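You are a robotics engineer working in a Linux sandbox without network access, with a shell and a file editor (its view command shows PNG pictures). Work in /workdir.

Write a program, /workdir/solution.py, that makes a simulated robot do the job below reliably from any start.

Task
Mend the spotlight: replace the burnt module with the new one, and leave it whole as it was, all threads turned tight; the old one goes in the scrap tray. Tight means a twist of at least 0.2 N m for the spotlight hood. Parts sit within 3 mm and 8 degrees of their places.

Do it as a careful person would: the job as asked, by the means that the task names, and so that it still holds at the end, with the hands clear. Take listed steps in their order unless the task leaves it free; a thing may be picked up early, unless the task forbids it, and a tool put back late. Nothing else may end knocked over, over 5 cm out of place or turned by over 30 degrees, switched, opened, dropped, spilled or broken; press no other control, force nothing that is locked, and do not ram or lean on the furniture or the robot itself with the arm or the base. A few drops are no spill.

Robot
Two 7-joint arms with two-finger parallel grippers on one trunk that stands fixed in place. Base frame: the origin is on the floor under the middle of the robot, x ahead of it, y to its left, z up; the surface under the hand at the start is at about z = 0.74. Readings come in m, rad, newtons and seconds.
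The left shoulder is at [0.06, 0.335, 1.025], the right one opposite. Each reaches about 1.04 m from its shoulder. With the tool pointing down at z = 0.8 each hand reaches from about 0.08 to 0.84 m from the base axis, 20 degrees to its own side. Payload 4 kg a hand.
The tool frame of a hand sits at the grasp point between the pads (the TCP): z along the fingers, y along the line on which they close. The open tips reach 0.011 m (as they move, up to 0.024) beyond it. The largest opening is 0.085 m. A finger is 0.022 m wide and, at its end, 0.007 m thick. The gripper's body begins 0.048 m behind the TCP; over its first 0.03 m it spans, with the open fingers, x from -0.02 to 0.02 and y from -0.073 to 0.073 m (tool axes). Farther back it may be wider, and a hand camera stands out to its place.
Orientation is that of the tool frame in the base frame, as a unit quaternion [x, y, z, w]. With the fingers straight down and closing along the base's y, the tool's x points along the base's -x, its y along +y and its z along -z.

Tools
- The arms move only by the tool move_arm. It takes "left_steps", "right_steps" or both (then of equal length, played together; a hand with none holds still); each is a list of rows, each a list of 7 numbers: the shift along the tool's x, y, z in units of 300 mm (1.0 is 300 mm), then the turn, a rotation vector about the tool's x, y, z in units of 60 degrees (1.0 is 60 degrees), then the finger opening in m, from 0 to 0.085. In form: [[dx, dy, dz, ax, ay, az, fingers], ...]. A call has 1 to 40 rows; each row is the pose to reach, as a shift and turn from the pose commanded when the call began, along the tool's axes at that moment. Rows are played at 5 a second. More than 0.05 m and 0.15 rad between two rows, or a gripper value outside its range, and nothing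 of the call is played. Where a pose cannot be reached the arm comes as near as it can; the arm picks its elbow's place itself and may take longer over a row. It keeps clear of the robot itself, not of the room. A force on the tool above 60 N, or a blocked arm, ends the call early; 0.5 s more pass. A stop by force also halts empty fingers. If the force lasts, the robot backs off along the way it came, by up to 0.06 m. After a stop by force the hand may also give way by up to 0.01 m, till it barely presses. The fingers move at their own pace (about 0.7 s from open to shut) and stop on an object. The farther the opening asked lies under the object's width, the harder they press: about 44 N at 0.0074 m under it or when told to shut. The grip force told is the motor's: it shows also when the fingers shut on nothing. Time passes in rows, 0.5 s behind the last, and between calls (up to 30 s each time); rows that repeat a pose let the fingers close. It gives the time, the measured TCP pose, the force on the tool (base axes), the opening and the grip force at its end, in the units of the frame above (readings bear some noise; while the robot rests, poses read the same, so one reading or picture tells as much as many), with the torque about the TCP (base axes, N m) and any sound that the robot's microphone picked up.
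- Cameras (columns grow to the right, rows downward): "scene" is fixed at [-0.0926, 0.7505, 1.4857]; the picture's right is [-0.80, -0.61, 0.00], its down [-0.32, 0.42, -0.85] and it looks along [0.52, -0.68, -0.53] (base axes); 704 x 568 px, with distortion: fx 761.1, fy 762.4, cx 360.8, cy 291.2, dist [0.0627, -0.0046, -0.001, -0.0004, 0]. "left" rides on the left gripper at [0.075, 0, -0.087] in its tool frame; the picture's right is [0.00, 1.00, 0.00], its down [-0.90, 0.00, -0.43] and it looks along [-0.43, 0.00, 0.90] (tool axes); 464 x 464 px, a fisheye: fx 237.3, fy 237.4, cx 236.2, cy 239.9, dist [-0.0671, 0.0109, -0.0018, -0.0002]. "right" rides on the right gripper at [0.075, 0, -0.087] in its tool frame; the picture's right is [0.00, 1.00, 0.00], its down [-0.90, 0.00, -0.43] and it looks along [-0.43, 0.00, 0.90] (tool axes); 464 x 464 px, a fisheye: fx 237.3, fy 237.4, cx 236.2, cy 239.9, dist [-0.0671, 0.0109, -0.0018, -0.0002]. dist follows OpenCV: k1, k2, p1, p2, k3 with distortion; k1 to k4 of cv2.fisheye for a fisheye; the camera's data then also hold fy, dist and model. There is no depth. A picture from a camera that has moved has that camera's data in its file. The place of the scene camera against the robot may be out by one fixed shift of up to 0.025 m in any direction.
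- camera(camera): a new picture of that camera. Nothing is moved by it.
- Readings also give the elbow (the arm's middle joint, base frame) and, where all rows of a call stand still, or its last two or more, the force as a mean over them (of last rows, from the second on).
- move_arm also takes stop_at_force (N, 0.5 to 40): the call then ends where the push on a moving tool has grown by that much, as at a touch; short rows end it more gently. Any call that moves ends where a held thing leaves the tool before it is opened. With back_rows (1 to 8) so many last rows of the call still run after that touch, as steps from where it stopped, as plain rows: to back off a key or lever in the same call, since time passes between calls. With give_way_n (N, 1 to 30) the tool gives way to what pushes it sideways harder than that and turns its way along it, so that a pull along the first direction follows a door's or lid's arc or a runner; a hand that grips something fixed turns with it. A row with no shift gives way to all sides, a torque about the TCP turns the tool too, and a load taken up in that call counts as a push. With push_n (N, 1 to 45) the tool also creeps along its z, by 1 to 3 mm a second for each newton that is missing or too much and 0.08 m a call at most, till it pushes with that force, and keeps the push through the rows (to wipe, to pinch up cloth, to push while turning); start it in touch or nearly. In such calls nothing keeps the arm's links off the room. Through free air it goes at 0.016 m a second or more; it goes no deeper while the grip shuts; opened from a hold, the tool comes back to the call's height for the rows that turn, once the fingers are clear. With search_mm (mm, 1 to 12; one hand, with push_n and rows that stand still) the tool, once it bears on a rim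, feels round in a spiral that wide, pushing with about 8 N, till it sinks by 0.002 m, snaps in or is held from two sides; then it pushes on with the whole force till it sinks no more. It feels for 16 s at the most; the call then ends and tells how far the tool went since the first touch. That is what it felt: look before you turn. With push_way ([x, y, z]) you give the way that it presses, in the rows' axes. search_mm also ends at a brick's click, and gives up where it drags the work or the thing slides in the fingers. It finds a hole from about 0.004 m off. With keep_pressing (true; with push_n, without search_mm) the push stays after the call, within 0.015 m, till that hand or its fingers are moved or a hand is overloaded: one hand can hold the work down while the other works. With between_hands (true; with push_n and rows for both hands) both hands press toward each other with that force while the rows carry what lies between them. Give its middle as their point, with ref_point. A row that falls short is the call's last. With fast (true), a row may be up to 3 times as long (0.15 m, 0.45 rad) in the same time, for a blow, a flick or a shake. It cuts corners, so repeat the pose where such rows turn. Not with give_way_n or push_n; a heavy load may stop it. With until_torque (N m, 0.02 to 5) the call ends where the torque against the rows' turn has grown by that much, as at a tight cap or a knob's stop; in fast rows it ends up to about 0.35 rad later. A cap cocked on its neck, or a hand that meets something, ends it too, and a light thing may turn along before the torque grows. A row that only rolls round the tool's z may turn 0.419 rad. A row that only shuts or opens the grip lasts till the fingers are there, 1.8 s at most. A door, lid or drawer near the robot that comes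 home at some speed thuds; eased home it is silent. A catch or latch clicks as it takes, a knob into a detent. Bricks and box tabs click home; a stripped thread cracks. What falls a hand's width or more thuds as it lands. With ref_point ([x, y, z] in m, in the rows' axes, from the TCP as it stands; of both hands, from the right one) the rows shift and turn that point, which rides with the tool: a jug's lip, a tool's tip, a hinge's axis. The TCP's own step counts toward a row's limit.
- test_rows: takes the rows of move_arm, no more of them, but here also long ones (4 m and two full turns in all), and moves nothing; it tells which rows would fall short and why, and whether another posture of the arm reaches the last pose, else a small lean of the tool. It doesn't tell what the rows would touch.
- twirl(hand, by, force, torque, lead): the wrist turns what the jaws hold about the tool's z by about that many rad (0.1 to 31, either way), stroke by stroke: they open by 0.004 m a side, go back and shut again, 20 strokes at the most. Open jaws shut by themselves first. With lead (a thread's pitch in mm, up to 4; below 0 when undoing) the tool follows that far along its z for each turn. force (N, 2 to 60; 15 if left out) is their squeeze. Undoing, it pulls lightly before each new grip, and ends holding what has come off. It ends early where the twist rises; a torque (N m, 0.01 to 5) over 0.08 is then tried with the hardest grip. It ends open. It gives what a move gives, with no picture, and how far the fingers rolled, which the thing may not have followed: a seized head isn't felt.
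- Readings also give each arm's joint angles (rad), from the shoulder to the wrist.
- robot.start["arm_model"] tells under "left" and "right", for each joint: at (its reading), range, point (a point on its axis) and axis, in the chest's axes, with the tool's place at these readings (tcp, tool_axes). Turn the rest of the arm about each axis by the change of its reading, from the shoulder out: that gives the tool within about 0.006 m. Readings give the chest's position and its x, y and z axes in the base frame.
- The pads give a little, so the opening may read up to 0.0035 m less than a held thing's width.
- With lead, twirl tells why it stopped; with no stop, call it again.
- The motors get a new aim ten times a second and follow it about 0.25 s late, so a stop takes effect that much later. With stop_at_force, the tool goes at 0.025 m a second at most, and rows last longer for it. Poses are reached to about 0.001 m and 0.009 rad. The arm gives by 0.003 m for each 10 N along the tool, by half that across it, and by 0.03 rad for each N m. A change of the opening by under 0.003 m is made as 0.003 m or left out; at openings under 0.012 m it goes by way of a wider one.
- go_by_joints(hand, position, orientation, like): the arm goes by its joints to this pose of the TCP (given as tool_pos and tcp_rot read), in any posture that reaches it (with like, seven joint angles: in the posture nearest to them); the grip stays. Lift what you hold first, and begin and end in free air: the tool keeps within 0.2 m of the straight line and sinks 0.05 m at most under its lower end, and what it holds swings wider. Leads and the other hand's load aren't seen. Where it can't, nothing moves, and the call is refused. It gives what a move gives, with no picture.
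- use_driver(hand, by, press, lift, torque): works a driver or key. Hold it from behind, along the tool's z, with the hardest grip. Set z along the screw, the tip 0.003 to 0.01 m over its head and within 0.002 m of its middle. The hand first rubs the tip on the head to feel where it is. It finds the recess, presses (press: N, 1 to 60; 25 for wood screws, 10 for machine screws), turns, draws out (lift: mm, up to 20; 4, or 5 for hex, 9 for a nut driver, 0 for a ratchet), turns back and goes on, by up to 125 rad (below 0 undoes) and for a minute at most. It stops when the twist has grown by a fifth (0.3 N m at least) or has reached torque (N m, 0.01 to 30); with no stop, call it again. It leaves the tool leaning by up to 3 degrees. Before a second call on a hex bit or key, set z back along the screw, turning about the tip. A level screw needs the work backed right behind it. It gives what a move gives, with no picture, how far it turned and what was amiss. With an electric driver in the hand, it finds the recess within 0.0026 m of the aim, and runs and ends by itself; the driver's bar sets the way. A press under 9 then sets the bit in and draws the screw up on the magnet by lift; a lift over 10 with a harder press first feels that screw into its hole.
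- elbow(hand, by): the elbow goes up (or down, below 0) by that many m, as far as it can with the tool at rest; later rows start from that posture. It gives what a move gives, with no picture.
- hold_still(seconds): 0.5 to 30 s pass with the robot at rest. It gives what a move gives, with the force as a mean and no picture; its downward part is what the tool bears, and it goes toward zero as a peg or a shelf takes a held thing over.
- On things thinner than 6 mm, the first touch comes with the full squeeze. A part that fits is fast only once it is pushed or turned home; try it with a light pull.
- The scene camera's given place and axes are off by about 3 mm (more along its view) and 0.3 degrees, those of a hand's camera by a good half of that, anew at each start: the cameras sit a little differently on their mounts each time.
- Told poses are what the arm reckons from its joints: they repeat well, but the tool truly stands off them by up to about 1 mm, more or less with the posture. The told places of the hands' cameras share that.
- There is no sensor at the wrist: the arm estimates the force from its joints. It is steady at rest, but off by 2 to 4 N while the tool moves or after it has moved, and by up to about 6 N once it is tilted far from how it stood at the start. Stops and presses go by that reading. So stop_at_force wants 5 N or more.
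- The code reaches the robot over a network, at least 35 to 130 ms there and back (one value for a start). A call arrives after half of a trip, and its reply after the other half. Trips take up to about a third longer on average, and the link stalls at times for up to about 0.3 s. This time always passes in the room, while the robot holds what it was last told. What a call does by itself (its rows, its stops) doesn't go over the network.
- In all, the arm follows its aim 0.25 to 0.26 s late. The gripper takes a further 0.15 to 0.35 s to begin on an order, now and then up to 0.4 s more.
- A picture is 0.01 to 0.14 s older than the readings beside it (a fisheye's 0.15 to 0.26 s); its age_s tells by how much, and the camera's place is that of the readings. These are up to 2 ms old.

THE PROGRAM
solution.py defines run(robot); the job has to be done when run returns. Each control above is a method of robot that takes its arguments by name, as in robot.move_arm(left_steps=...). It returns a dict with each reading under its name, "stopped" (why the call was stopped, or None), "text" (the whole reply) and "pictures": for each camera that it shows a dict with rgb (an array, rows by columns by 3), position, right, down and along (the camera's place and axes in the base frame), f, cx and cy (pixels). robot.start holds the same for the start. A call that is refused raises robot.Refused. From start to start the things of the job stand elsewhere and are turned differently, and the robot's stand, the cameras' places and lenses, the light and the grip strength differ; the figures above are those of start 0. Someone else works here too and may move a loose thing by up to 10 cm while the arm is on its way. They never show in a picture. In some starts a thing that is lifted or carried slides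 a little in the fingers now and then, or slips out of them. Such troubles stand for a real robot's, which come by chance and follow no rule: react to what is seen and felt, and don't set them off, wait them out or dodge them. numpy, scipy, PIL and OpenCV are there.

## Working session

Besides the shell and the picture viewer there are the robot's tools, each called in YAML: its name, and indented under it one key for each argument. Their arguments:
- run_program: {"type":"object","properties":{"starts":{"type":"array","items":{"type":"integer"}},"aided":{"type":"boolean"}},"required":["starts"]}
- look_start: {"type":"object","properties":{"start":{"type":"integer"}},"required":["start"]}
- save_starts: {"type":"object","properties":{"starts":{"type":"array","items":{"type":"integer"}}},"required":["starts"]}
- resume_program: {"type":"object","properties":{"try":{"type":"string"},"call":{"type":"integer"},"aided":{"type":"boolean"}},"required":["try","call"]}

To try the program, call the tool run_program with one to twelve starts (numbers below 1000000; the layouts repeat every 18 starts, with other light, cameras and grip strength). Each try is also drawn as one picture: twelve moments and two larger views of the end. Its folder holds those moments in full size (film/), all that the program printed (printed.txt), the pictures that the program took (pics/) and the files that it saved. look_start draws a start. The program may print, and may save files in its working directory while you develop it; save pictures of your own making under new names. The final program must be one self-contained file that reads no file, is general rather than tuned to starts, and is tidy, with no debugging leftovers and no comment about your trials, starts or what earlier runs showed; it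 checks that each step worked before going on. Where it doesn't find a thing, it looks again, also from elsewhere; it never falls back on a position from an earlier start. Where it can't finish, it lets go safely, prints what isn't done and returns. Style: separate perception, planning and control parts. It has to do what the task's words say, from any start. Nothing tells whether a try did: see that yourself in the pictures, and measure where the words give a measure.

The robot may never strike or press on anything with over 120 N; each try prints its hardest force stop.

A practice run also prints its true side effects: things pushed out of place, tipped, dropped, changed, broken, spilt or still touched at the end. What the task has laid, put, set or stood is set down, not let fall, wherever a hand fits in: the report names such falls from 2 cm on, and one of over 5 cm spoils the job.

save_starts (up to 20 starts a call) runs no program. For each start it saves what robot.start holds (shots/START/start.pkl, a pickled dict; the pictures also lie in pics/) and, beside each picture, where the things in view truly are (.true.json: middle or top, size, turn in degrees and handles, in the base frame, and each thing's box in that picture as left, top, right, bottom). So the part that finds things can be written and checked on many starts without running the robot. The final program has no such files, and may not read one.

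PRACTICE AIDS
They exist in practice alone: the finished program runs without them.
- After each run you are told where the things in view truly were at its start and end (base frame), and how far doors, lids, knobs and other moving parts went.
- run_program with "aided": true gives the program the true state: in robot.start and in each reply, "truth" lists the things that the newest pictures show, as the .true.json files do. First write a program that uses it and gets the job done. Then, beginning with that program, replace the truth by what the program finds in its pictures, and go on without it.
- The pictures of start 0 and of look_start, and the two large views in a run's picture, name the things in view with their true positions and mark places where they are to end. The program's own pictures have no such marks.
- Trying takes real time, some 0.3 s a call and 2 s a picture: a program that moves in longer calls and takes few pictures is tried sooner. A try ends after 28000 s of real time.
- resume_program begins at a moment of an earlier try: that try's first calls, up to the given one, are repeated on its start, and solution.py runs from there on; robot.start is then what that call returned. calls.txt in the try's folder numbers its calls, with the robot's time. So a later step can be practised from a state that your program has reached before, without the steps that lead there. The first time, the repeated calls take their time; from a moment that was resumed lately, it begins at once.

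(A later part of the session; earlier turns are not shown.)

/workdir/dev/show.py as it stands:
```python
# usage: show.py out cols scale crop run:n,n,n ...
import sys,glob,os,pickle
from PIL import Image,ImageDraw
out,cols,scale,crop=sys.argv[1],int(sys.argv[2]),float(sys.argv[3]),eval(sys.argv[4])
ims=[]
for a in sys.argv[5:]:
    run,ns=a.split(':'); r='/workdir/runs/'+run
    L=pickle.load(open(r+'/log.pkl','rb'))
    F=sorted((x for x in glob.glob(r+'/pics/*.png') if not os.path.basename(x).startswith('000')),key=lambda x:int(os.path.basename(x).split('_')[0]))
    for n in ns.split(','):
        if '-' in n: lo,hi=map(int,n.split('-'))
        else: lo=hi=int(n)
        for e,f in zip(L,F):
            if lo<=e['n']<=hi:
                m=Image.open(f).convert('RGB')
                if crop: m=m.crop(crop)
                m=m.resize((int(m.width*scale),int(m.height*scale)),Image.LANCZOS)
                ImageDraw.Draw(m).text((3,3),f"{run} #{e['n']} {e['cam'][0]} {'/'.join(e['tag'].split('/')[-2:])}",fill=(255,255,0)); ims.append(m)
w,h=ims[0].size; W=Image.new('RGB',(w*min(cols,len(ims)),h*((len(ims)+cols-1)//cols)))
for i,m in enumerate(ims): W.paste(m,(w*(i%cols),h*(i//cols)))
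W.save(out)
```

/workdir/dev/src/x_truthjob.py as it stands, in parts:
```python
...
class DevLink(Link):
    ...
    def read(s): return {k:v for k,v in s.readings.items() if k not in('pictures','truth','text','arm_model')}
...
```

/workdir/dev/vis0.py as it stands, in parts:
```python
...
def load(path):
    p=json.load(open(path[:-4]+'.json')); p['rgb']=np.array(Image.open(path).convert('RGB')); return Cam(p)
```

```bash
cd /workdir; cat > dev/calls.py <<'E'
# usage: calls.py run lo hi side thing...
import pickle,sys,numpy as np
from scipy.spatial.transform import Rotation as R
run,lo,hi,side=sys.argv[1],int(sys.argv[2]),int(sys.argv[3]),sys.argv[4]
for c in pickle.load(open(f'/workdir/runs/{run}/calls.pkl','rb')):
    if lo<=c['n']<=hi:
        r=c['read']; F=R.from_quat(r[side+'_tcp_rot']).as_matrix()
        print(c['n'],'%.0f'%r['time'],c['control'][:6],'/'.join([t for t in c['tag'].split('/') if t not in('go','move','play')][-2:]),r[side+'_tool_pos'],'y%.0f l%.0f'%(np.degrees(np.arctan2(F[1,1],F[0,1]))-90,np.degrees(np.arccos(-F[2,2]))),'w',r[side+'_gripper_width'],r[side+'_finger_force'],r[side+'_wrist_force'],
          *[(n[-6:],t['centre'],t['foot_top_z'],t['tilt']) if n!='J' else r[side+'_joint angles'] for n in sys.argv[5:] for t in [c['truth'].get(n) or c['truth'].get('spotlight '+n) or (n=='J')] if t], (c['stopped'] or '')[:70])
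E
python3 dev/calls.py 014_start14 80 99 left reflector lens; python3 dev/show.py /tmp/a.png 4 1 None 014_start14:80,88,92,103-115
```

```text
80 185 camera inspect/circle_lamp [0.5142, -0.0439, 0.9053] y-110 l0 w 0.0851 0.1 [0.0, 0.7, -0.9] ('lector', [0.514, -0.043, 0.83], [0.819, 0.841], 0) ('lens', [0.514, -0.043, 0.844], [0.837, 0.85], 0) 
81 187 move_a straddle/travel [0.5142, -0.0431, 0.8802] y-110 l0 w 0.0684 0.0 [-0.5, 1.1, -0.4] ('lector', [0.514, -0.043, 0.83], [0.819, 0.841], 0) ('lens', [0.514, -0.043, 0.844], [0.837, 0.85], 0) 
82 191 move_a straddle/feel [0.5142, -0.0427, 0.8424] y-110 l0 w 0.0684 0.0 [-1.8, -1.1, 0.5] ('lector', [0.514, -0.043, 0.83], [0.819, 0.841], 0) ('lens', [0.514, -0.043, 0.844], [0.837, 0.85], 0) 
83 193 move_a grip/set_fingers [0.5142, -0.0427, 0.8426] y-110 l0 w 0.0464 27.9 [-1.7, -1.2, 0.7] ('lector', [0.514, -0.043, 0.83], [0.819, 0.841], 0) ('lens', [0.514, -0.043, 0.844], [0.838, 0.85], 0) 
84 194 move_a park/carry [0.5145, -0.0431, 0.8658] y-110 l0 w 0.0464 27.2 [-0.1, 0.3, -2.4] ('lector', [0.514, -0.044, 0.853], [0.842, 0.864], 0) ('lens', [0.514, -0.044, 0.867], [0.861, 0.873], 0) 
85 196 move_a park/carry [0.5163, 0.0609, 0.8143] y-111 l0 w 0.0464 27.2 [-1.1, -6.7, 13.4] ('lector', [0.515, 0.059, 0.806], [0.795, 0.817], 1) ('lens', [0.515, 0.06, 0.82], [0.813, 0.827], 1) 
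86 198 move_a park/carry [0.5162, 0.0668, 0.805] y-111 l0 w 0.0461 27.1 [0.1, -4.4, 15.1] ('lector', [0.514, 0.063, 0.806], [0.795, 0.817], 0) ('lens', [0.514, 0.063, 0.82], [0.813, 0.826], 0) 
87 199 move_a set_down/feel [0.5162, 0.0676, 0.805] y-111 l0 w 0.0461 27.1 [0.1, -0.5, 1.3] ('lector', [0.514, 0.064, 0.806], [0.795, 0.817], 0) ('lens', [0.514, 0.064, 0.82], [0.813, 0.826], 0) stopped in row 3 (left hand): the force on the tool changed by as much
88 199 camera set_down/look_at_part [0.5162, 0.0676, 0.805] y-111 l0 w 0.0461 27.1 [0.1, -0.5, 1.3] ('lector', [0.514, 0.063, 0.806], [0.795, 0.817], 0) ('lens', [0.514, 0.064, 0.82], [0.813, 0.826], 0) 
89 200 move_a set_down/feel [0.5161, 0.0669, 0.8051] y-111 l0 w 0.0461 26.7 [-0.1, -0.7, 0.3] ('lector', [0.514, 0.063, 0.806], [0.795, 0.817], 0) ('lens', [0.514, 0.063, 0.82], [0.813, 0.826], 0) stopped in row 3 (left hand): the force on the tool changed by as much
90 200 camera set_down/look_at_part [0.5161, 0.0669, 0.8051] y-111 l0 w 0.0461 26.7 [-0.1, -0.7, 0.3] ('lector', [0.514, 0.063, 0.806], [0.795, 0.817], 0) ('lens', [0.514, 0.063, 0.82], [0.813, 0.826], 0) 
91 202 move_a set_down/feel [0.5162, 0.067, 0.8051] y-111 l0 w 0.0461 26.7 [-0.2, -0.1, 1.2] ('lector', [0.514, 0.063, 0.806], [0.795, 0.817], 0) ('lens', [0.514, 0.064, 0.82], [0.813, 0.826], 0) stopped in row 3 (left hand): the force on the tool changed by as much
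92 202 camera set_down/look_at_part [0.5162, 0.067, 0.8051] y-111 l0 w 0.0461 26.7 [-0.2, -0.1, 1.2] ('lector', [0.514, 0.063, 0.806], [0.795, 0.817], 0) ('lens', [0.514, 0.063, 0.82], [0.813, 0.826], 0) 
93 204 move_a park/carry [0.5178, 0.0656, 0.7971] y-111 l1 w 0.0472 26.9 [-5.2, 1.3, 24.0] ('lector', [0.516, 0.063, 0.806], [0.795, 0.817], 0) ('lens', [0.517, 0.063, 0.82], [0.813, 0.826], 0) 
94 205 move_a park/carry [0.5195, 0.0636, 0.7911] y-111 l1 w 0.0511 23.0 [-1.7, 0.4, 33.9] ('lector', [0.518, 0.062, 0.806], [0.795, 0.817], 0) ('lens', [0.518, 0.062, 0.82], [0.813, 0.826], 0) 
95 209 move_a let_go/release [0.5136, 0.0655, 0.8912] y-111 l1 w 0.0664 0.1 [0.2, -0.2, -2.3] ('lector', [0.53, 0.063, 0.764], [0.73, 0.797], 90) ('lens', [0.6, 0.045, 0.746], [0.74, 0.753], 0) 
96 210 move_a let_go/release [0.5151, 0.0652, 0.9048] y-110 l0 w 0.0664 0.0 [-0.6, 1.2, -1.1] ('lector', [0.53, 0.063, 0.764], [0.73, 0.797], 90) ('lens', [0.6, 0.045, 0.746], [0.74, 0.753], 0) 
97 213 move_a withdraw/travel [0.5003, 0.0916, 0.913] y87 l0 w 0.0851 0.0 [-0.2, 0.0, -0.7] ('lector', [0.53, 0.063, 0.764], [0.73, 0.797], 90) ('lens', [0.6, 0.045, 0.746], [0.74, 0.753], 0) 
98 216 move_a withdraw/travel [0.3595, 0.33, 0.9796] y19 l0 w 0.0851 0.0 [0.6, -1.1, -0.6] ('lector', [0.53, 0.063, 0.764], [0.73, 0.797], 90) ('lens', [0.6, 0.045, 0.746], [0.74, 0.753], 0) 
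99 220 go_by_ withdraw/take_posture [0.36, 0.3297, 0.9798] y19 l0 w 0.0851 0.1 [0.1, -0.1, -0.9] ('lector', [0.53, 0.063, 0.764], [0.73, 0.797], 90) ('lens', [0.6, 0.045, 0.746], [0.74, 0.753], 0) 
```

View /tmp/a.png

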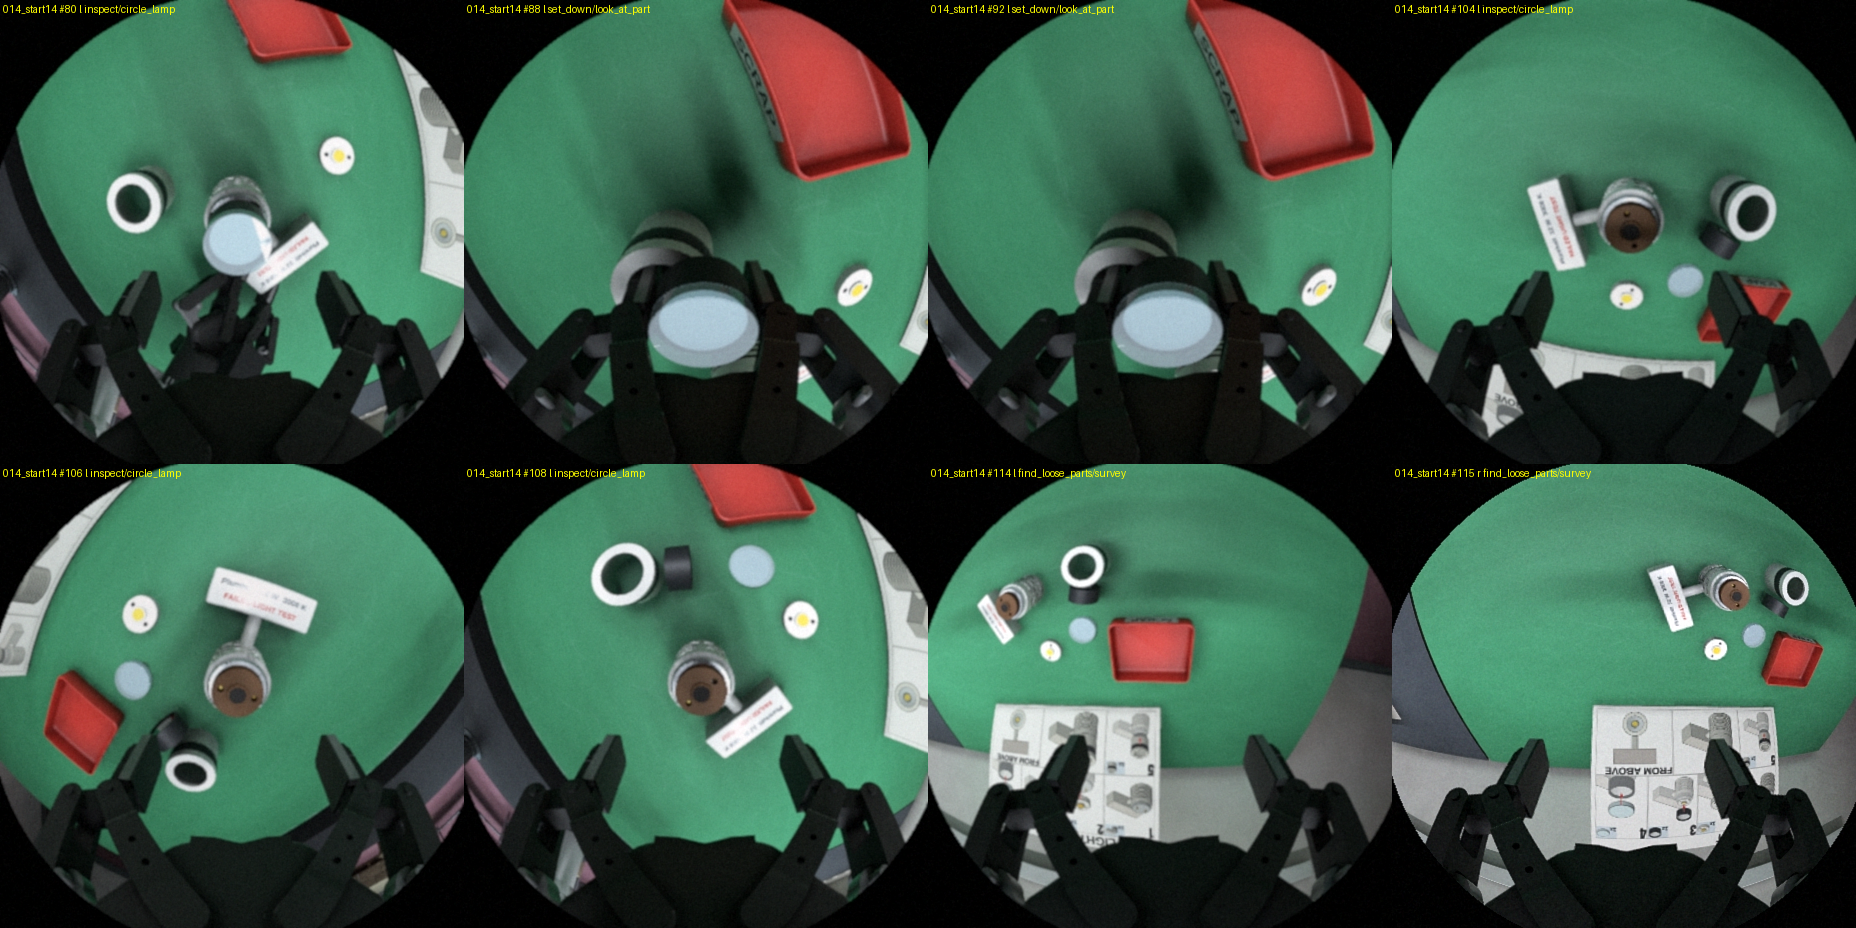

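```bash
cd /workdir; python3 - <<'E'
import pickle,glob,numpy as np
for r in sorted(glob.glob('runs/01[34]_*')):
    C=pickle.load(open(r+'/calls.pkl','rb')); last={}
    for c in C:
        for n,t in c['truth'].items():
            if n in last:
                n0,t0,held0=last[n]
                d=np.linalg.norm(np.subtract(t['centre'],t0['centre']))
                near=min(np.linalg.norm(np.subtract(c['read'][s+'_tool_pos'],t['centre'])) for s in('left','right'))
                if d>0.008 and near>0.035 and n not in('leaflet',): print(r[5:],n,n0,c['n'],c['tag'].split('/')[:5],t0['centre'],t['centre'],t['tilt'],'%.0fmm'%(1000*d),[c['read'][s+'_tool_pos'] for s in('left','right')])
            last[n]=(c['n'],t,0)
E
```

```text
013_start11 spotlight body 27 28 ['make_ready', 'turn_lamp', 'go', 'move', 'play'] [0.743, 0.112, 0.777] [0.734, 0.075, 0.777] 0 38mm [[0.7133, 0.0995, 0.8394], [0.3599, -0.3301, 0.98]]
013_start11 spotlight body 231 232 ['turn_lamp', 'go', 'move', 'play'] [0.734, 0.074, 0.777] [0.745, 0.111, 0.777] 0 39mm [[0.7138, 0.1004, 0.8401], [0.3604, -0.3299, 0.9795]]
013_start6 spotlight body 27 28 ['make_ready', 'turn_lamp', 'go', 'move', 'play'] [0.676, -0.115, 0.777] [0.666, -0.078, 0.777] 0 38mm [[0.3601, 0.3297, 0.9794], [0.644, -0.1035, 0.8398]]
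013_start6 spotlight body 229 230 ['turn_lamp', 'go', 'move', 'play'] [0.664, -0.078, 0.777] [0.674, -0.113, 0.778] 0 36mm [[0.3606, 0.3298, 0.9803], [0.6421, -0.1031, 0.8393]]
014_start1 spotlight hood 108 109 ['mend', 'put_in', 'pick_up', 'travel', 'go'] [0.484, -0.041, 0.767] [0.426, -0.121, 0.767] 0 99mm [[0.573, 0.1115, 0.7697], [0.54, -0.1161, 0.8038]]
014_start10 spotlight body 29 30 ['make_ready', 'turn_lamp', 'go', 'move', 'play'] [0.682, 0.033, 0.777] [0.668, 0.006, 0.777] 0 30mm [[0.6493, 0.0343, 0.8407], [0.3602, -0.33, 0.9802]]
014_start10 spotlight body 282 283 ['turn_lamp', 'go', 'move', 'play'] [0.665, 0.002, 0.777] [0.68, 0.025, 0.778] 0 27mm [[0.6465, 0.0301, 0.8396], [0.3599, -0.3302, 0.9803]]
014_start13 spotlight body 29 30 ['make_ready', 'turn_lamp', 'go', 'move', 'play'] [0.511, -0.009, 0.777] [0.498, -0.029, 0.777] 0 24mm [[0.4777, -0.002, 0.8407], [0.3602, -0.3304, 0.9803]]
014_start13 spotlight body 235 236 ['turn_lamp', 'go', 'move', 'play'] [0.496, -0.029, 0.777] [0.507, -0.013, 0.777] 0 19mm [[0.4762, -0.0037, 0.8399], [0.3598, -0.3302, 0.9795]]
014_start14 spotlight hood 81 82 ['mend', 'take_out', 'straddle', 'feel', 'move'] [0.426, 0.005, 0.767] [0.496, 0.066, 0.767] 0 93mm [[0.5142, -0.0427, 0.8424], [0.5025, -0.1327, 0.7699]]
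014_start14 reflector 94 95 ['let_go', 'release', 'go', 'move', 'play'] [0.518, 0.062, 0.806] [0.53, 0.063, 0.764] 90 44mm [[0.5136, 0.0655, 0.8912], [0.5024, -0.1326, 0.7699]]
014_start14 spotlight lens 94 95 ['let_go', 'release', 'go', 'move', 'play'] [0.518, 0.062, 0.82] [0.6, 0.045, 0.746] 0 112mm [[0.5136, 0.0655, 0.8912], [0.5024, -0.1326, 0.7699]]
014_start14 spotlight hood 94 95 ['let_go', 'release', 'go', 'move', 'play'] [0.495, 0.069, 0.768] [0.484, 0.075, 0.767] 0 13mm [[0.5136, 0.0655, 0.8912], [0.5024, -0.1326, 0.7699]]
014_start17 spotlight body 15 16 ['make_ready', 'turn_lamp', 'go', 'move', 'play'] [0.635, -0.034, 0.777] [0.621, 0.002, 0.777] 0 39mm [[0.3599, 0.3299, 0.9801], [0.6029, -0.0266, 0.8398]]
014_start17 spotlight body 224 225 ['turn_lamp', 'go', 'move', 'play'] [0.62, 0.002, 0.777] [0.633, -0.03, 0.778] 0 35mm [[0.36, 0.33, 0.9804], [0.6005, -0.0248, 0.8394]]
014_start3 module 6 7 ['make_ready', 'shift', 'pick_up', 'travel', 'go'] [0.65, -0.066, 0.747] [0.675, -0.012, 0.747] 0 60mm [[0.3599, 0.3299, 0.9797], [0.6501, -0.0683, 0.804]]
014_start3 module 7 8 ['make_ready', 'shift', 'pick_up', 'sight'] [0.675, -0.012, 0.747] [0.69, 0.022, 0.747] 0 37mm [[0.3599, 0.3299, 0.9797], [0.6501, -0.0683, 0.804]]
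014_start4 spotlight body 15 16 ['make_ready', 'turn_lamp', 'go', 'move', 'play'] [0.711, -0.113, 0.777] [0.698, -0.093, 0.777] 0 24mm [[0.3598, 0.3303, 0.9797], [0.6786, -0.1208, 0.8401]]
014_start4 spotlight body 214 215 ['turn_lamp', 'go', 'move', 'play'] [0.697, -0.093, 0.777] [0.71, -0.11, 0.777] 0 21mm [[0.3601, 0.3305, 0.9804], [0.6781, -0.1202, 0.8401]]
014_start5 spotlight body 15 16 ['make_ready', 'turn_lamp', 'go', 'move', 'play'] [0.541, -0.038, 0.777] [0.531, -0.021, 0.777] 0 20mm [[0.3599, 0.3299, 0.9798], [0.508, -0.0462, 0.8405]]
014_start5 spotlight body 214 215 ['turn_lamp', 'go', 'move', 'play'] [0.53, -0.019, 0.777] [0.541, -0.035, 0.777] 0 19mm [[0.3597, 0.3301, 0.9798], [0.5075, -0.0445, 0.8403]]
014_start7 spotlight body 15 16 ['make_ready', 'turn_lamp', 'go', 'move', 'play'] [0.544, -0.004, 0.777] [0.523, -0.018, 0.777] 0 25mm [[0.5174, 0.0152, 0.8402], [0.3599, -0.3296, 0.9798]]
014_start7 spotlight body 232 233 ['turn_lamp', 'go', 'move', 'play'] [0.522, -0.017, 0.777] [0.544, -0.004, 0.778] 0 26mm [[0.5171, 0.0168, 0.8402], [0.3595, -0.3303, 0.98]]
014_start8 module 6 7 ['make_ready', 'shift', 'pick_up', 'travel', 'go'] [0.742, 0.043, 0.747] [0.696, 0.086, 0.747] 0 63mm [[0.7376, 0.0426, 0.8035], [0.3601, -0.33, 0.9799]]
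014_start8 burnt module 227 228 ['scrap', 'carry_to_tray', 'carry', 'go', 'move'] [0.41, 0.004, 0.799] [0.463, 0.053, 0.747] 0 89mm [[0.4826, 0.0795, 0.8324], [0.3602, -0.3296, 0.9799]]
014_start9 spotlight body 15 16 ['make_ready', 'turn_lamp', 'go', 'move', 'play'] [0.682, -0.108, 0.777] [0.667, -0.073, 0.777] 0 38mm [[0.3602, 0.3299, 0.9796], [0.6499, -0.102, 0.8398]]
014_start9 module 104 105 ['mend', 'put_in', 'pick_up', 'travel', 'go'] [0.569, -0.371, 0.747] [0.541, -0.321, 0.747] 0 57mm [[0.6491, -0.0122, 0.7678], [0.5712, -0.3718, 0.803]]
014_start9 spotlight body 250 251 ['turn_lamp', 'go', 'move', 'play'] [0.665, -0.071, 0.777] [0.681, -0.104, 0.778] 0 37mm [[0.36, 0.33, 0.9797], [0.6484, -0.1, 0.8394]]
```

```bash
cd /workdir; python3 dev/calls.py 014_start3 250 263 left J; python3 dev/calls.py 014_start3 257 263 right J; grep -n -B6 -A14 TROUBLE runs/014_start8/dev.txt | cut -c1-200; grep -n -B6 -A14 TROUBLE runs/014_start10/dev.txt | cut -c1-200
```

```text
250 522 camera inspect/circle_lamp [0.6128, -0.1361, 0.7661] y-39 l35 w 0.0358 31.6 [3.8, -1.5, -0.5] [0.531, 1.0, -0.302, 1.478, 1.304, 0.218, 1.981] 
251 524 move_a release_lamp [0.5816, -0.1109, 0.8239] y-39 l35 w 0.0563 0.1 [2.8, -2.1, 0.8] [0.482, 0.843, -0.367, 1.623, 1.26, 0.258, 2.011] 
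252 529 move_a withdraw/travel [0.3626, 0.3317, 0.9805] y19 l0 w 0.0851 0.1 [0.6, -1.0, 0.5] [-0.672, 0.113, -0.719, 1.997, 0.086, 1.059, 2.73] 
253 530 go_by_ withdraw/take_posture [0.3599, 0.3299, 0.9798] y19 l0 w 0.0851 0.0 [1.2, -0.6, 0.7] [-0.668, 0.106, -0.721, 2.007, 0.082, 1.056, 2.719] 
254 532 move_a withdraw/travel [0.3601, 0.3295, 0.9797] y19 l0 w 0.0851 0.1 [0.8, 0.5, -0.5] [-0.668, 0.108, -0.721, 2.005, 0.082, 1.056, 2.719] 
255 536 go_by_ withdraw/take_posture [0.3601, 0.3296, 0.9797] y19 l0 w 0.0851 0.1 [1.0, 0.2, -0.9] [-0.668, 0.108, -0.721, 2.005, 0.082, 1.056, 2.719] 
256 541 move_a pick_up/travel [0.391, -0.2473, 0.8993] y20 l6 w 0.0624 0.0 [-3.9, 26.7, 2.6] [0.759, 1.035, -0.817, 0.88, 0.679, 1.347, 1.442] 
257 542 move_a pick_up/travel [0.3915, -0.2472, 0.8995] y20 l5 w 0.0624 0.0 [-4.0, 26.6, 2.5] [0.759, 1.035, -0.815, 0.88, 0.681, 1.347, 1.443] 
258 543 move_a withdraw/travel [0.3915, -0.2472, 0.8995] y20 l5 w 0.0624 0.0 [-3.8, 26.6, 2.5] [0.759, 1.035, -0.815, 0.88, 0.681, 1.347, 1.443] 
259 544 move_a withdraw/travel [0.3915, -0.2472, 0.8995] y20 l5 w 0.0624 0.2 [-3.7, 26.4, 2.3] [0.759, 1.035, -0.815, 0.88, 0.681, 1.347, 1.443] 
260 545 move_a let_go/release [0.3909, -0.2471, 0.8989] y20 l6 w 0.0771 0.1 [-2.0, 25.1, 2.4] [0.759, 1.033, -0.813, 0.883, 0.681, 1.344, 1.438] 
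261 546 move_a let_go/release [0.391, -0.2471, 0.8989] y20 l6 w 0.0771 0.1 [-2.4, 25.3, 2.4] [0.759, 1.033, -0.815, 0.883, 0.681, 1.344, 1.438] 
262 547 move_a circle_lamp/travel [0.3918, -0.2466, 0.8986] y20 l5 w 0.0771 0.1 [-2.3, 25.3, 1.9] [0.757, 1.033, -0.815, 0.883, 0.681, 1.344, 1.438] 
263 548 move_a circle_lamp/travel [0.3918, -0.2466, 0.8986] y20 l5 w 0.0771 0.1 [-2.4, 25.3, 1.7] [0.757, 1.033, -0.815, 0.883, 0.681, 1.344, 1.438] 
257 542 move_a pick_up/travel [0.3624, -0.3416, 0.9789] y-21 l1 w 0.0813 0.1 [4.3, -26.9, -3.6] [-0.656, 0.113, -0.654, 2.0, 0.065, 1.058, 2.744] 
258 543 move_a withdraw/travel [0.3624, -0.3416, 0.9789] y-21 l1 w 0.0813 0.1 [4.3, -26.9, -3.6] [-0.656, 0.113, -0.654, 2.0, 0.065, 1.058, 2.744] 
259 544 move_a withdraw/travel [0.3624, -0.3416, 0.9789] y-21 l1 w 0.0813 0.1 [4.3, -26.8, -3.6] [-0.656, 0.113, -0.654, 2.0, 0.065, 1.058, 2.744] 
260 545 move_a let_go/release [0.3615, -0.3417, 0.9784] y-21 l1 w 0.0806 0.0 [3.2, -26.6, -4.3] [-0.654, 0.113, -0.656, 2.0, 0.066, 1.058, 2.744] 
261 546 move_a let_go/release [0.3616, -0.3417, 0.9784] y-21 l1 w 0.0806 0.2 [3.4, -26.5, -4.2] [-0.654, 0.113, -0.656, 2.0, 0.066, 1.058, 2.744] 
262 547 move_a circle_lamp/travel [0.3628, -0.3409, 0.9783] y-21 l1 w 0.0806 0.1 [2.8, -27.1, -3.5] [-0.653, 0.117, -0.656, 1.998, 0.066, 1.058, 2.742] 
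263 548 move_a circle_lamp/travel [0.3628, -0.3409, 0.9783] y-21 l1 w 0.0806 0.1 [2.8, -27.1, -3.6] [-0.654, 0.117, -0.656, 1.998, 0.066, 1.056, 2.742] 
65- 470 #219  scrap
66- 470 #219    pick_up left burnt module
67- 473 #221       -> sight burnt module moved 1.7 [0.4094 0.0047 0.74  ] err [-0.6 -0.3  0. ]
68- 477 #224       -> sight burnt module moved 0.2 [0.4096 0.0048 0.74  ] err [-0.4 -0.2  0. ]
69- 480 #226    carry left [0.66  0.261 0.767] y3 l0
70- 484 #228      STOP stopped in row 8 (left hand): the held thing left the tool; the commanded pose is now the measured one
71: 484 #228      TROUBLE in carry the burnt module slipped out of the fingers
72: 484 #228    TROUBLE in scrap the burnt module slipped out of the fingers
73- 484 #228  let_go
74- 502 #237   -> inspect hood True dz 0.0 err [-0.1  0.9  0. ] off axis [0. 0.] axis [0.5639 0.0129] hd -71.5 -72.0
75- 502 #237  find_loose_parts
76- 516 #244  scrap
77- 521 #246    pick_up left burnt module
78- 525 #248       -> sight burnt module moved 1.0 [0.4628 0.0534 0.74  ] err [-0.2  0.4  0. ]
79- 528 #251       -> sight burnt module moved 0.2 [0.4628 0.0532 0.74  ] err [-0.2  0.2  0. ]
80- 531 #253    carry left [0.66  0.261 0.767] y3 l0
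81- 538 #256    set_down left
82- 543 #258       -> look_at_part burnt module foot [0.6606 0.2613 0.7439] err [-0.4  0.3 -0.1] in hand [-0.2  0.2 23.4] tilt 0
83- 545 #260     -> sight burnt module moved 0.7 [0.6607 0.262  0.744 ] err [-0.3  1.   0. ]
84- 545 #260  let_go
85- 552 #263  end [('spotlight body', [0.575, -0.019, 0.777], -162.0, 0), ('module', [0.565, 0.012, 0.815], 18.0, 0), ('spotlight lens', [0.566, 0.011, 0.844], -172.0, 0), ('spotlight hood', [0.564, 0
52- 340 #163  put_in hood
53- 340 #163    pick_up left hood
54- 342 #165       -> sight hood moved 0.6 [0.6058 0.1248 0.74  ] err [-0.2 -0.2  0. ]
55- 348 #168       -> sight hood moved 0.6 [0.6057 0.1254 0.74  ] err [-0.3  0.4  0. ]
56- 350 #170    carry left [0.648 0.033 0.84 ] y263 l0
57- 353 #171      STOP stopped in row 7 (left hand): the held thing left the tool; the commanded pose is now the measured one
58: 353 #171      TROUBLE in carry the hood slipped out of the fingers
59: 353 #171    TROUBLE in put_in the hood slipped out of the fingers
60- 353 #171  let_go
61- 365 #175    release_lamp
62- 382 #184   -> inspect lens and reflector True dz 0.2 err [0.4 0.3 0.2] off axis [0. 0.] axis [0.6464 0.0313] hd -55.8 -56.0
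63- 382 #184  find_loose_parts
64- 396 #191  make_ready
65- 411 #199     -> inspect lens and reflector True dz 0.0 err [0.3 0.2 0. ] off axis [0. 0.] axis [0.6463 0.0312] hd -55.8 -56.0
66- 411 #199    hold_lamp
67- 432 #210   -> inspect lens and reflector True dz -0.2 err [ 0.5 -0.4 -0.2] off axis [0. 0.] axis [0.6465 0.0296] hd -54.8 -56.0
68- 432 #210  put_in hood
69- 432 #210    pick_up left hood
70- 438 #213       -> sight hood moved 0.8 [0.6099 0.1252 0.74  ] err [-0.1 -0.8  0. ]
71- 444 #216       -> sight hood moved 0.6 [0.6103 0.1256 0.74  ] err [ 0.3 -0.4  0. ]
72- 446 #218    carry left [0.646 0.03  0.84 ] y262 l0
73- 452 #220    seat [0.6465 0.0296 0.856 ] 0.806
```

```bash
cd /workdir; cat > dev/scan.py <<'E'
import pickle,glob,sys,re,numpy as np
for r in sorted(glob.glob('/workdir/runs/'+sys.argv[1]),key=lambda r:(r.split('/')[-1][:3],int(r.split('start')[-1]))):
    try: T=open(r+'/dev.txt').read().split('\n'); C=pickle.load(open(r+'/calls.pkl','rb'))
    except FileNotFoundError: continue
    seats=[];cur=None
    for l in T:
        if re.search(r'#\d+ +seat ',l): seats.append(0); cur=True
        elif cur and 'look_at_part' in l: seats[-1]+=1
        elif cur and 'STOP' not in l: cur=None
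    errs=[max(map(abs,map(float,m.group(1).split()[:2]))) for l in T if 'inspect' in l for m in [re.search(r'err \[([^\]]*)\]',l)] if m]
    dz=[float(re.search(r'dz (\S+)',l).group(1)) for l in T if '-> inspect' in l]
    tw=[l.split('tighten ')[1].split('] [')[0] for l in T if '-> tighten' in l]
    tw=[(t.split()[0][0],t.count(',')+1,t.split(',')[-2:]) for t in tw]
    free=[(max(np.linalg.norm(c['read'][s+'_wrist_force']) for s in('left','right')),c['n']) for c in C]
    print(r.split('/')[-1],T[1].split('find_things')[-1][:22],'seat looks',[s//2 for s in seats],'insp err %.1f'%np.nanmax(errs or [0]),'dz %.1f..%.1f'%(min(dz or [0]),max(dz or [0])),'F %.0f #%d'%max(free),tw,'shift',sum('shift' in l for l in T),'TR',sum('TROUBLE' in l for l in T),[l[10:90] for l in T if '!!' in l or 'REFUSED' in l][:3])
E
python3 dev/scan.py '01[34]_*'; grep -h look_at_part runs/014*/dev.txt | grep -v "tilt 0" | cut -c1-200;  grep -h look_at_part runs/014*/dev.txt | grep -o "look_at_part.* in hand.*" | awk -F'err' '{print $1 $2}' | python3 -c "
import sys,re
for l in sys.stdin:
    m=re.findall(r'\[([^\]]*)\]',l); e=list(map(float,m[1].split())); h=list(map(float,m[2].split())); g=40 if 'hood' in l else 23.2
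    if abs(e[2])>1.5 or abs(h[2]-g)>2: print(l.strip())"
```

```text
013_start0  right [72.5 72.5] [-0 seat looks [1, 1, 1] insp err 0.6 dz -0.2..1.0 F 7 #159 [('T', 6, [' 0.54', ' 0.77'])] shift 0 TR 0 []
013_start6  right [-19.  51.] [-4 seat looks [1, 1, 2] insp err 0.9 dz 0.0..1.4 F 10 #188 [('T', 5, [' 0.53', ' 0.42'])] shift 1 TR 0 []
013_start11  left [ 22.5 -52.5] [0 seat looks [1, 1, 1] insp err 0.9 dz -0.2..0.2 F 7 #127 [('T', 8, [' 0.46', ' 0.57'])] shift 1 TR 0 []
014_start1  right [51.75 56.75] [ seat looks [1, 1, 1] insp err 0.6 dz -0.4..0.2 F 9 #124 [('T', 24, [' 0.37', ' 0.68'])] shift 0 TR 0 []
014_start2  right [45. 55.] [ 0.1 seat looks [1, 1, 1] insp err 0.6 dz -0.6..0.4 F 7 #166 [('F', 30, [' -0.13', ' -0.22']), ('T', 21, [' 0.33', ' 0.64'])] shift 0 TR 0 []
014_start3  right [51. 51.] [-1.9 seat looks [1, 1, 1] insp err 0.9 dz -0.4..1.2 F 27 #263 [('F', 30, [' -0.03', ' -0.03']), ('T', 24, [' 0.53', ' 0.54'])] shift 1 TR 9 []
014_start4  right [15. 55.] [ 1.8 seat looks [1, 1, 1] insp err 0.7 dz 0.0..1.0 F 7 #128 [('T', 2, ['True -0.04 [0.32', ' 0.73'])] shift 0 TR 0 []
014_start5  right [13.5 48.5] [-0 seat looks [1, 1, 1] insp err 0.8 dz -0.8..0.4 F 6 #32 [('T', 7, [' 0.51', ' 0.48'])] shift 0 TR 0 []
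014_start7  left [-36.25 -81.25]  seat looks [1, 1, 1] insp err 1.0 dz -0.6..0.4 F 7 #127 [('T', 20, [' 0.35', ' 0.62'])] shift 0 TR 0 []
014_start8  left [-71.5 -71.5] [- seat looks [1, 1, 1] insp err 0.9 dz -0.6..0.4 F 6 #206 [('T', 6, [' 0.61', ' 0.77'])] shift 1 TR 2 []
014_start9  right [-10.  60.] [ 0 seat looks [1, 1, 1] insp err 0.8 dz -0.4..1.0 F 7 #125 [('F', 30, [' 0.23', ' 0.15']), ('T', 27, [' 0.52', ' 0.52'])] shift 0 TR 0 []
014_start10  left [ -2.25 -57.25]  seat looks [1, 1, 1] insp err 0.5 dz -0.2..1.2 F 6 #135 [('T', 12, [' 0.42', ' 0.58'])] shift 1 TR 2 []
014_start13  left [-12.5 -52.5] [- seat looks [1, 1, 1] insp err 0.7 dz -0.4..1.0 F 6 #155 [('T', 7, [' 0.57', ' 0.51'])] shift 1 TR 0 []
014_start14  left [-66.75 -66.75]  seat looks [1] insp err 1.0 dz 0.0..2.0 F 34 #94 [] shift 1 TR 17 []
014_start17  right [-13.75  56.25] seat looks [1, 1, 1] insp err 0.8 dz -0.4..1.4 F 11 #123 [('T', 16, [' 0.36', ' 0.57'])] shift 0 TR 0 []
 256 #117       -> look_at_part new module foot [ 0.6017 -0.0269  0.8348] err [-0.3 -0.9  0.8] in hand [ 0.9  0.5 23.2] tilt 1 holes err 0.2
 327 #162       -> look_at_part hood foot [ 0.6034 -0.0254  0.8705] err [ 1.4 -0.4  0.5] in hand [ 1.3  0.5 39.8] tilt 1
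 562 #263       -> look_at_part burnt module foot [0.8537 0.2441 0.7434] err [ 1.7 -1.9 -0.6] in hand [ 0.2 -1.8 26.2] tilt 2
 350 #168       -> look_at_part hood foot [ 0.6011 -0.225   0.8691] err [0.1 0.  0.1] in hand [ 1.4  0.3 40.9] tilt 1
 328 #161       -> look_at_part hood foot [ 0.5097 -0.0436  0.8694] err [-0.3  0.4  0.4] in hand [ 1.3 -0.2 40.3] tilt 1
look_at_part lens and reflector foot [ 0.4771 -0.0022  0.8182]  [-0.9 -0.2 -0.8] in hand [ 1.1 -0.1 25.3] tilt 0
look_at_part lens and reflector foot [0.5164 0.0676 0.7747]  [  2.4   3.6 -20.3] in hand [ 0.1  0.  30.3] tilt 0
look_at_part lens and reflector foot [0.5163 0.0669 0.7736]  [  2.3   3.9 -21.4] in hand [ 0.1  0.  31.5] tilt 0
look_at_part lens and reflector foot [0.5164 0.067  0.7738]  [  2.4   4.  -21.2] in hand [ 0.1  0.  31.3] tilt 0
look_at_part burnt module foot [0.4104 0.0061 0.7382]  [ 0.4 -0.9 -1.8] in hand [ 0.1 -0.1 25. ] tilt 0
look_at_part burnt module foot [0.5026 0.0068 0.7378]  [ 1.6 -0.2 -2.2] in hand [-0.   0.1 25.6] tilt 0
look_at_part burnt module foot [0.8537 0.2441 0.7434]  [ 1.7 -1.9 -0.6] in hand [ 0.2 -1.8 26.2] tilt 2
look_at_part burnt module foot [ 0.38   -0.2498  0.7376]  [ 1.  -0.8 -2.4] in hand [-0.1  0.  25.8] tilt 0
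look_at_part hood foot [ 0.6038 -0.19    0.7393]  [-0.2  1.  -0.7] in hand [ 0.1 -0.1 42.2] tilt 0
look_at_part burnt module foot [0.411  0.0042 0.7378]  [ 1.  -0.8 -2.2] in hand [-0.1 -0.  24.6] tilt 0
look_at_part burnt module foot [ 0.5155 -0.0844  0.7387]  [ 0.5 -0.4 -1.3] in hand [ 0.1 -0.  26.2] tilt 0
look_at_part hood foot [ 0.6483 -0.1007  0.8058]  [-0.7  0.3 -0.2] in hand [ 1.5 -0.2 42.3] tilt 0
```

View /workdir/runs/014_start14/film.png

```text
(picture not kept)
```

```bash
cd /workdir; python3 - <<'E'
import pickle,glob,numpy as np
from scipy.spatial.transform import Rotation as R
for r in sorted(glob.glob('runs/01[34]_*')):
    C=pickle.load(open(r+'/calls.pkl','rb'))
    T=[c for c in C if 'tighten' in c['tag']]
    if not T: continue
    side='left' if 'left [' in open(r+'/dev.txt').read().split('\n')[1] else 'right'
    last=T[-1]['n']; seq=[c for c in C if last-7<=c['n']<=last+1]
    yaw=lambda c:(lambda F:np.degrees(np.arctan2(F[1,1],F[0,1])))(R.from_quat(c['read'][side+'_tcp_rot']).as_matrix())
    y0=yaw(seq[-2]); 
    print(r[5:],side[0],' '.join('%.1f/%s/%.2f'%(yaw(c)-y0,'%.0f'%(c['truth']['spotlight hood']['yaw']-seq[-2]['truth']['spotlight hood']['yaw']),c['read'][side+'_wrist_torque'][2]) for c in seq),'rel',(seq[-2]['truth']['spotlight hood']['yaw']-seq[-2]['truth']['spotlight body']['yaw'])%360, seq[-2]['read'][side+'_finger_force'])
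E
```

```text
013_start0 r 3.4/3/-0.22 3.5/3/-0.25 3.3/3/0.05 2.4/2/0.12 1.5/1/0.07 0.6/0/0.05 0.2/0/0.32 0.0/0/0.55 -1.4/0/-0.22 rel 279.0 43.7
013_start11 l 5.7/1/0.06 4.8/0/0.27 3.7/0/0.04 3.2/0/0.07 1.9/0/0.12 1.3/0/0.13 0.6/0/0.25 0.0/0/0.36 -1.0/0/-0.03 rel 13.0 31.3
013_start6 r -112.3/1/-0.39 3.2/2/-0.03 3.4/2/-0.10 3.1/2/0.25 2.3/1/0.29 1.6/0/0.19 1.1/0/0.50 0.0/0/0.39 -0.7/0/-0.22 rel 199.0 23.2
014_start1 r 5.1/0/0.30 4.6/0/0.34 3.3/0/0.32 2.7/1/0.21 2.3/0/0.55 1.2/0/0.59 0.6/0/0.60 0.0/0/0.91 -1.2/1/0.15 rel 121.0 25.6
014_start10 l 5.1/0/0.09 4.6/0/0.18 3.8/0/0.17 2.9/0/0.16 1.7/0/0.14 1.3/0/0.28 0.5/0/0.36 0.0/0/0.52 -1.1/0/-0.14 rel 8.0 18.6
014_start13 l 4.4/4/0.04 4.1/4/0.17 3.6/3/0.26 2.7/2/0.35 1.7/1/0.37 1.0/1/0.36 0.4/0/0.62 0.0/0/0.56 -1.6/1/-0.05 rel 119.0 33.9
014_start17 r 5.6/1/0.17 4.0/1/0.00 3.4/1/0.06 2.8/1/0.22 1.9/1/0.27 1.3/0/0.24 0.6/0/0.35 0.0/0/0.56 -1.2/1/0.01 rel 121.0 19.1
014_start2 r -118.8/16/0.52 0.6/16/0.34 0.7/17/0.23 -18.5/1/-0.02 0.5/1/0.11 0.6/1/0.16 0.3/0/0.44 0.0/0/0.75 -0.9/1/0.03 rel 358.0 27.6
014_start3 r 5.2/4/0.25 4.3/3/0.49 3.7/3/0.49 2.4/2/0.50 2.0/1/0.49 0.9/0/0.46 0.5/0/0.66 0.0/0/0.67 -1.6/1/0.16 rel 189.0 31.1
014_start4 r 240.1/-241/0.14 0.1/-241/0.01 0.4/-240/0.05 241.0/0/0.06 0.6/0/-0.04 0.7/0/0.12 0.5/0/0.28 0.0/0/0.69 -0.8/0/-0.06 rel 129.0 41.1
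014_start5 r 5.1/1/0.08 4.7/1/0.25 3.7/1/0.12 2.7/1/0.13 2.4/1/0.35 1.8/1/0.37 1.1/0/0.55 0.0/0/0.52 -1.0/1/-0.03 rel 2.0 34.1
014_start7 l 5.0/4/0.11 4.4/4/0.04 3.5/3/0.17 2.7/2/0.04 1.7/1/0.20 0.9/0/0.37 0.6/0/0.20 0.0/0/0.47 -1.4/1/-0.20 rel 50.0 40.4
014_start8 l 3.9/1/0.15 4.0/1/0.12 3.8/1/0.30 2.9/1/0.32 2.5/0/0.63 1.8/0/0.40 0.9/0/0.76 0.0/0/0.92 -1.0/0/0.13 rel 0.0 36.9
014_start9 r 5.0/1/-0.18 4.6/0/0.08 4.0/0/0.13 2.6/0/0.16 2.0/0/0.07 1.7/0/0.26 0.8/0/0.41 0.0/0/0.41 -0.9/0/-0.08 rel 92.0 23.2
```

```bash
cd /workdir; python3 dev/calls.py 014_start8 226 230 left "burnt module"; python3 dev/calls.py 014_start10 169 173 left hood; python3 - <<'E'
from PIL import Image
import glob
F=[f'runs/014_start{s}/pics/000_scene.png' for s in (1,2,3,4,5,7,8,9,10,13,14,17)]
W=Image.new('RGB',(469*4,379*3))
for i,f in enumerate(F): W.paste(Image.open(f).convert('RGB').resize((469,379)),(469*(i%4),379*(i//4)))
W.save('/tmp/a.png')
E
```

```text
226 480 camera scrap/pick_up [0.4099, 0.0028, 0.7636] y17 l0 w 0.0415 37.5 [0.2, -1.2, 1.6] ('module', [0.41, 0.003, 0.747], [0.74, 0.754], 0) 
227 482 move_a carry_to_tray/carry [0.4098, 0.0034, 0.8157] y17 l0 w 0.0415 37.3 [0.3, -0.2, -0.8] ('module', [0.41, 0.004, 0.799], [0.792, 0.806], 0) 
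228 484 move_a carry_to_tray/carry [0.4826, 0.0795, 0.8324] y13 l0 w 0.0319 0.0 [0.4, -0.2, -1.1] ('module', [0.463, 0.053, 0.747], [0.74, 0.754], 0) stopped in row 8 (left hand): the held thing left the tool; the comman
229 486 move_a let_go/release [0.4827, 0.0793, 0.9052] y13 l0 w 0.0473 0.0 [0.9, -0.7, -0.7] ('module', [0.463, 0.053, 0.747], [0.74, 0.754], 0) 
230 489 move_a withdraw/travel [0.3591, 0.3301, 0.9797] y19 l0 w 0.0853 0.0 [0.6, -1.1, 0.0] ('module', [0.463, 0.053, 0.747], [0.74, 0.754], 0) 
169 350 move_a grip/set_fingers [0.6058, 0.1245, 0.7793] y-101 l0 w 0.0577 20.8 [1.3, -2.4, -0.1] ('hood', [0.606, 0.125, 0.768], [0.74, 0.795], 0) 
170 350 camera put_in/pick_up [0.6058, 0.1245, 0.7793] y-101 l0 w 0.0577 20.8 [1.3, -2.4, -0.1] ('hood', [0.606, 0.125, 0.768], [0.74, 0.795], 0) 
171 353 move_a put_in/carry [0.6057, 0.1252, 0.8455] y-101 l1 w 0.0466 1.1 [0.2, 0.0, -3.0] ('hood', [0.61, 0.125, 0.768], [0.74, 0.796], 1) stopped in row 7 (left hand): the held thing left the tool; the comman
172 354 move_a let_go/release [0.6055, 0.1252, 0.9057] y-101 l0 w 0.0611 0.1 [-0.2, -1.7, -2.1] ('hood', [0.61, 0.126, 0.767], [0.74, 0.795], 0) 
173 358 move_a withdraw/travel [0.6059, 0.1258, 0.9051] y-263 l0 w 0.0851 0.1 [1.2, -0.8, -0.8] ('hood', [0.61, 0.126, 0.767], [0.74, 0.795], 0) 
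```

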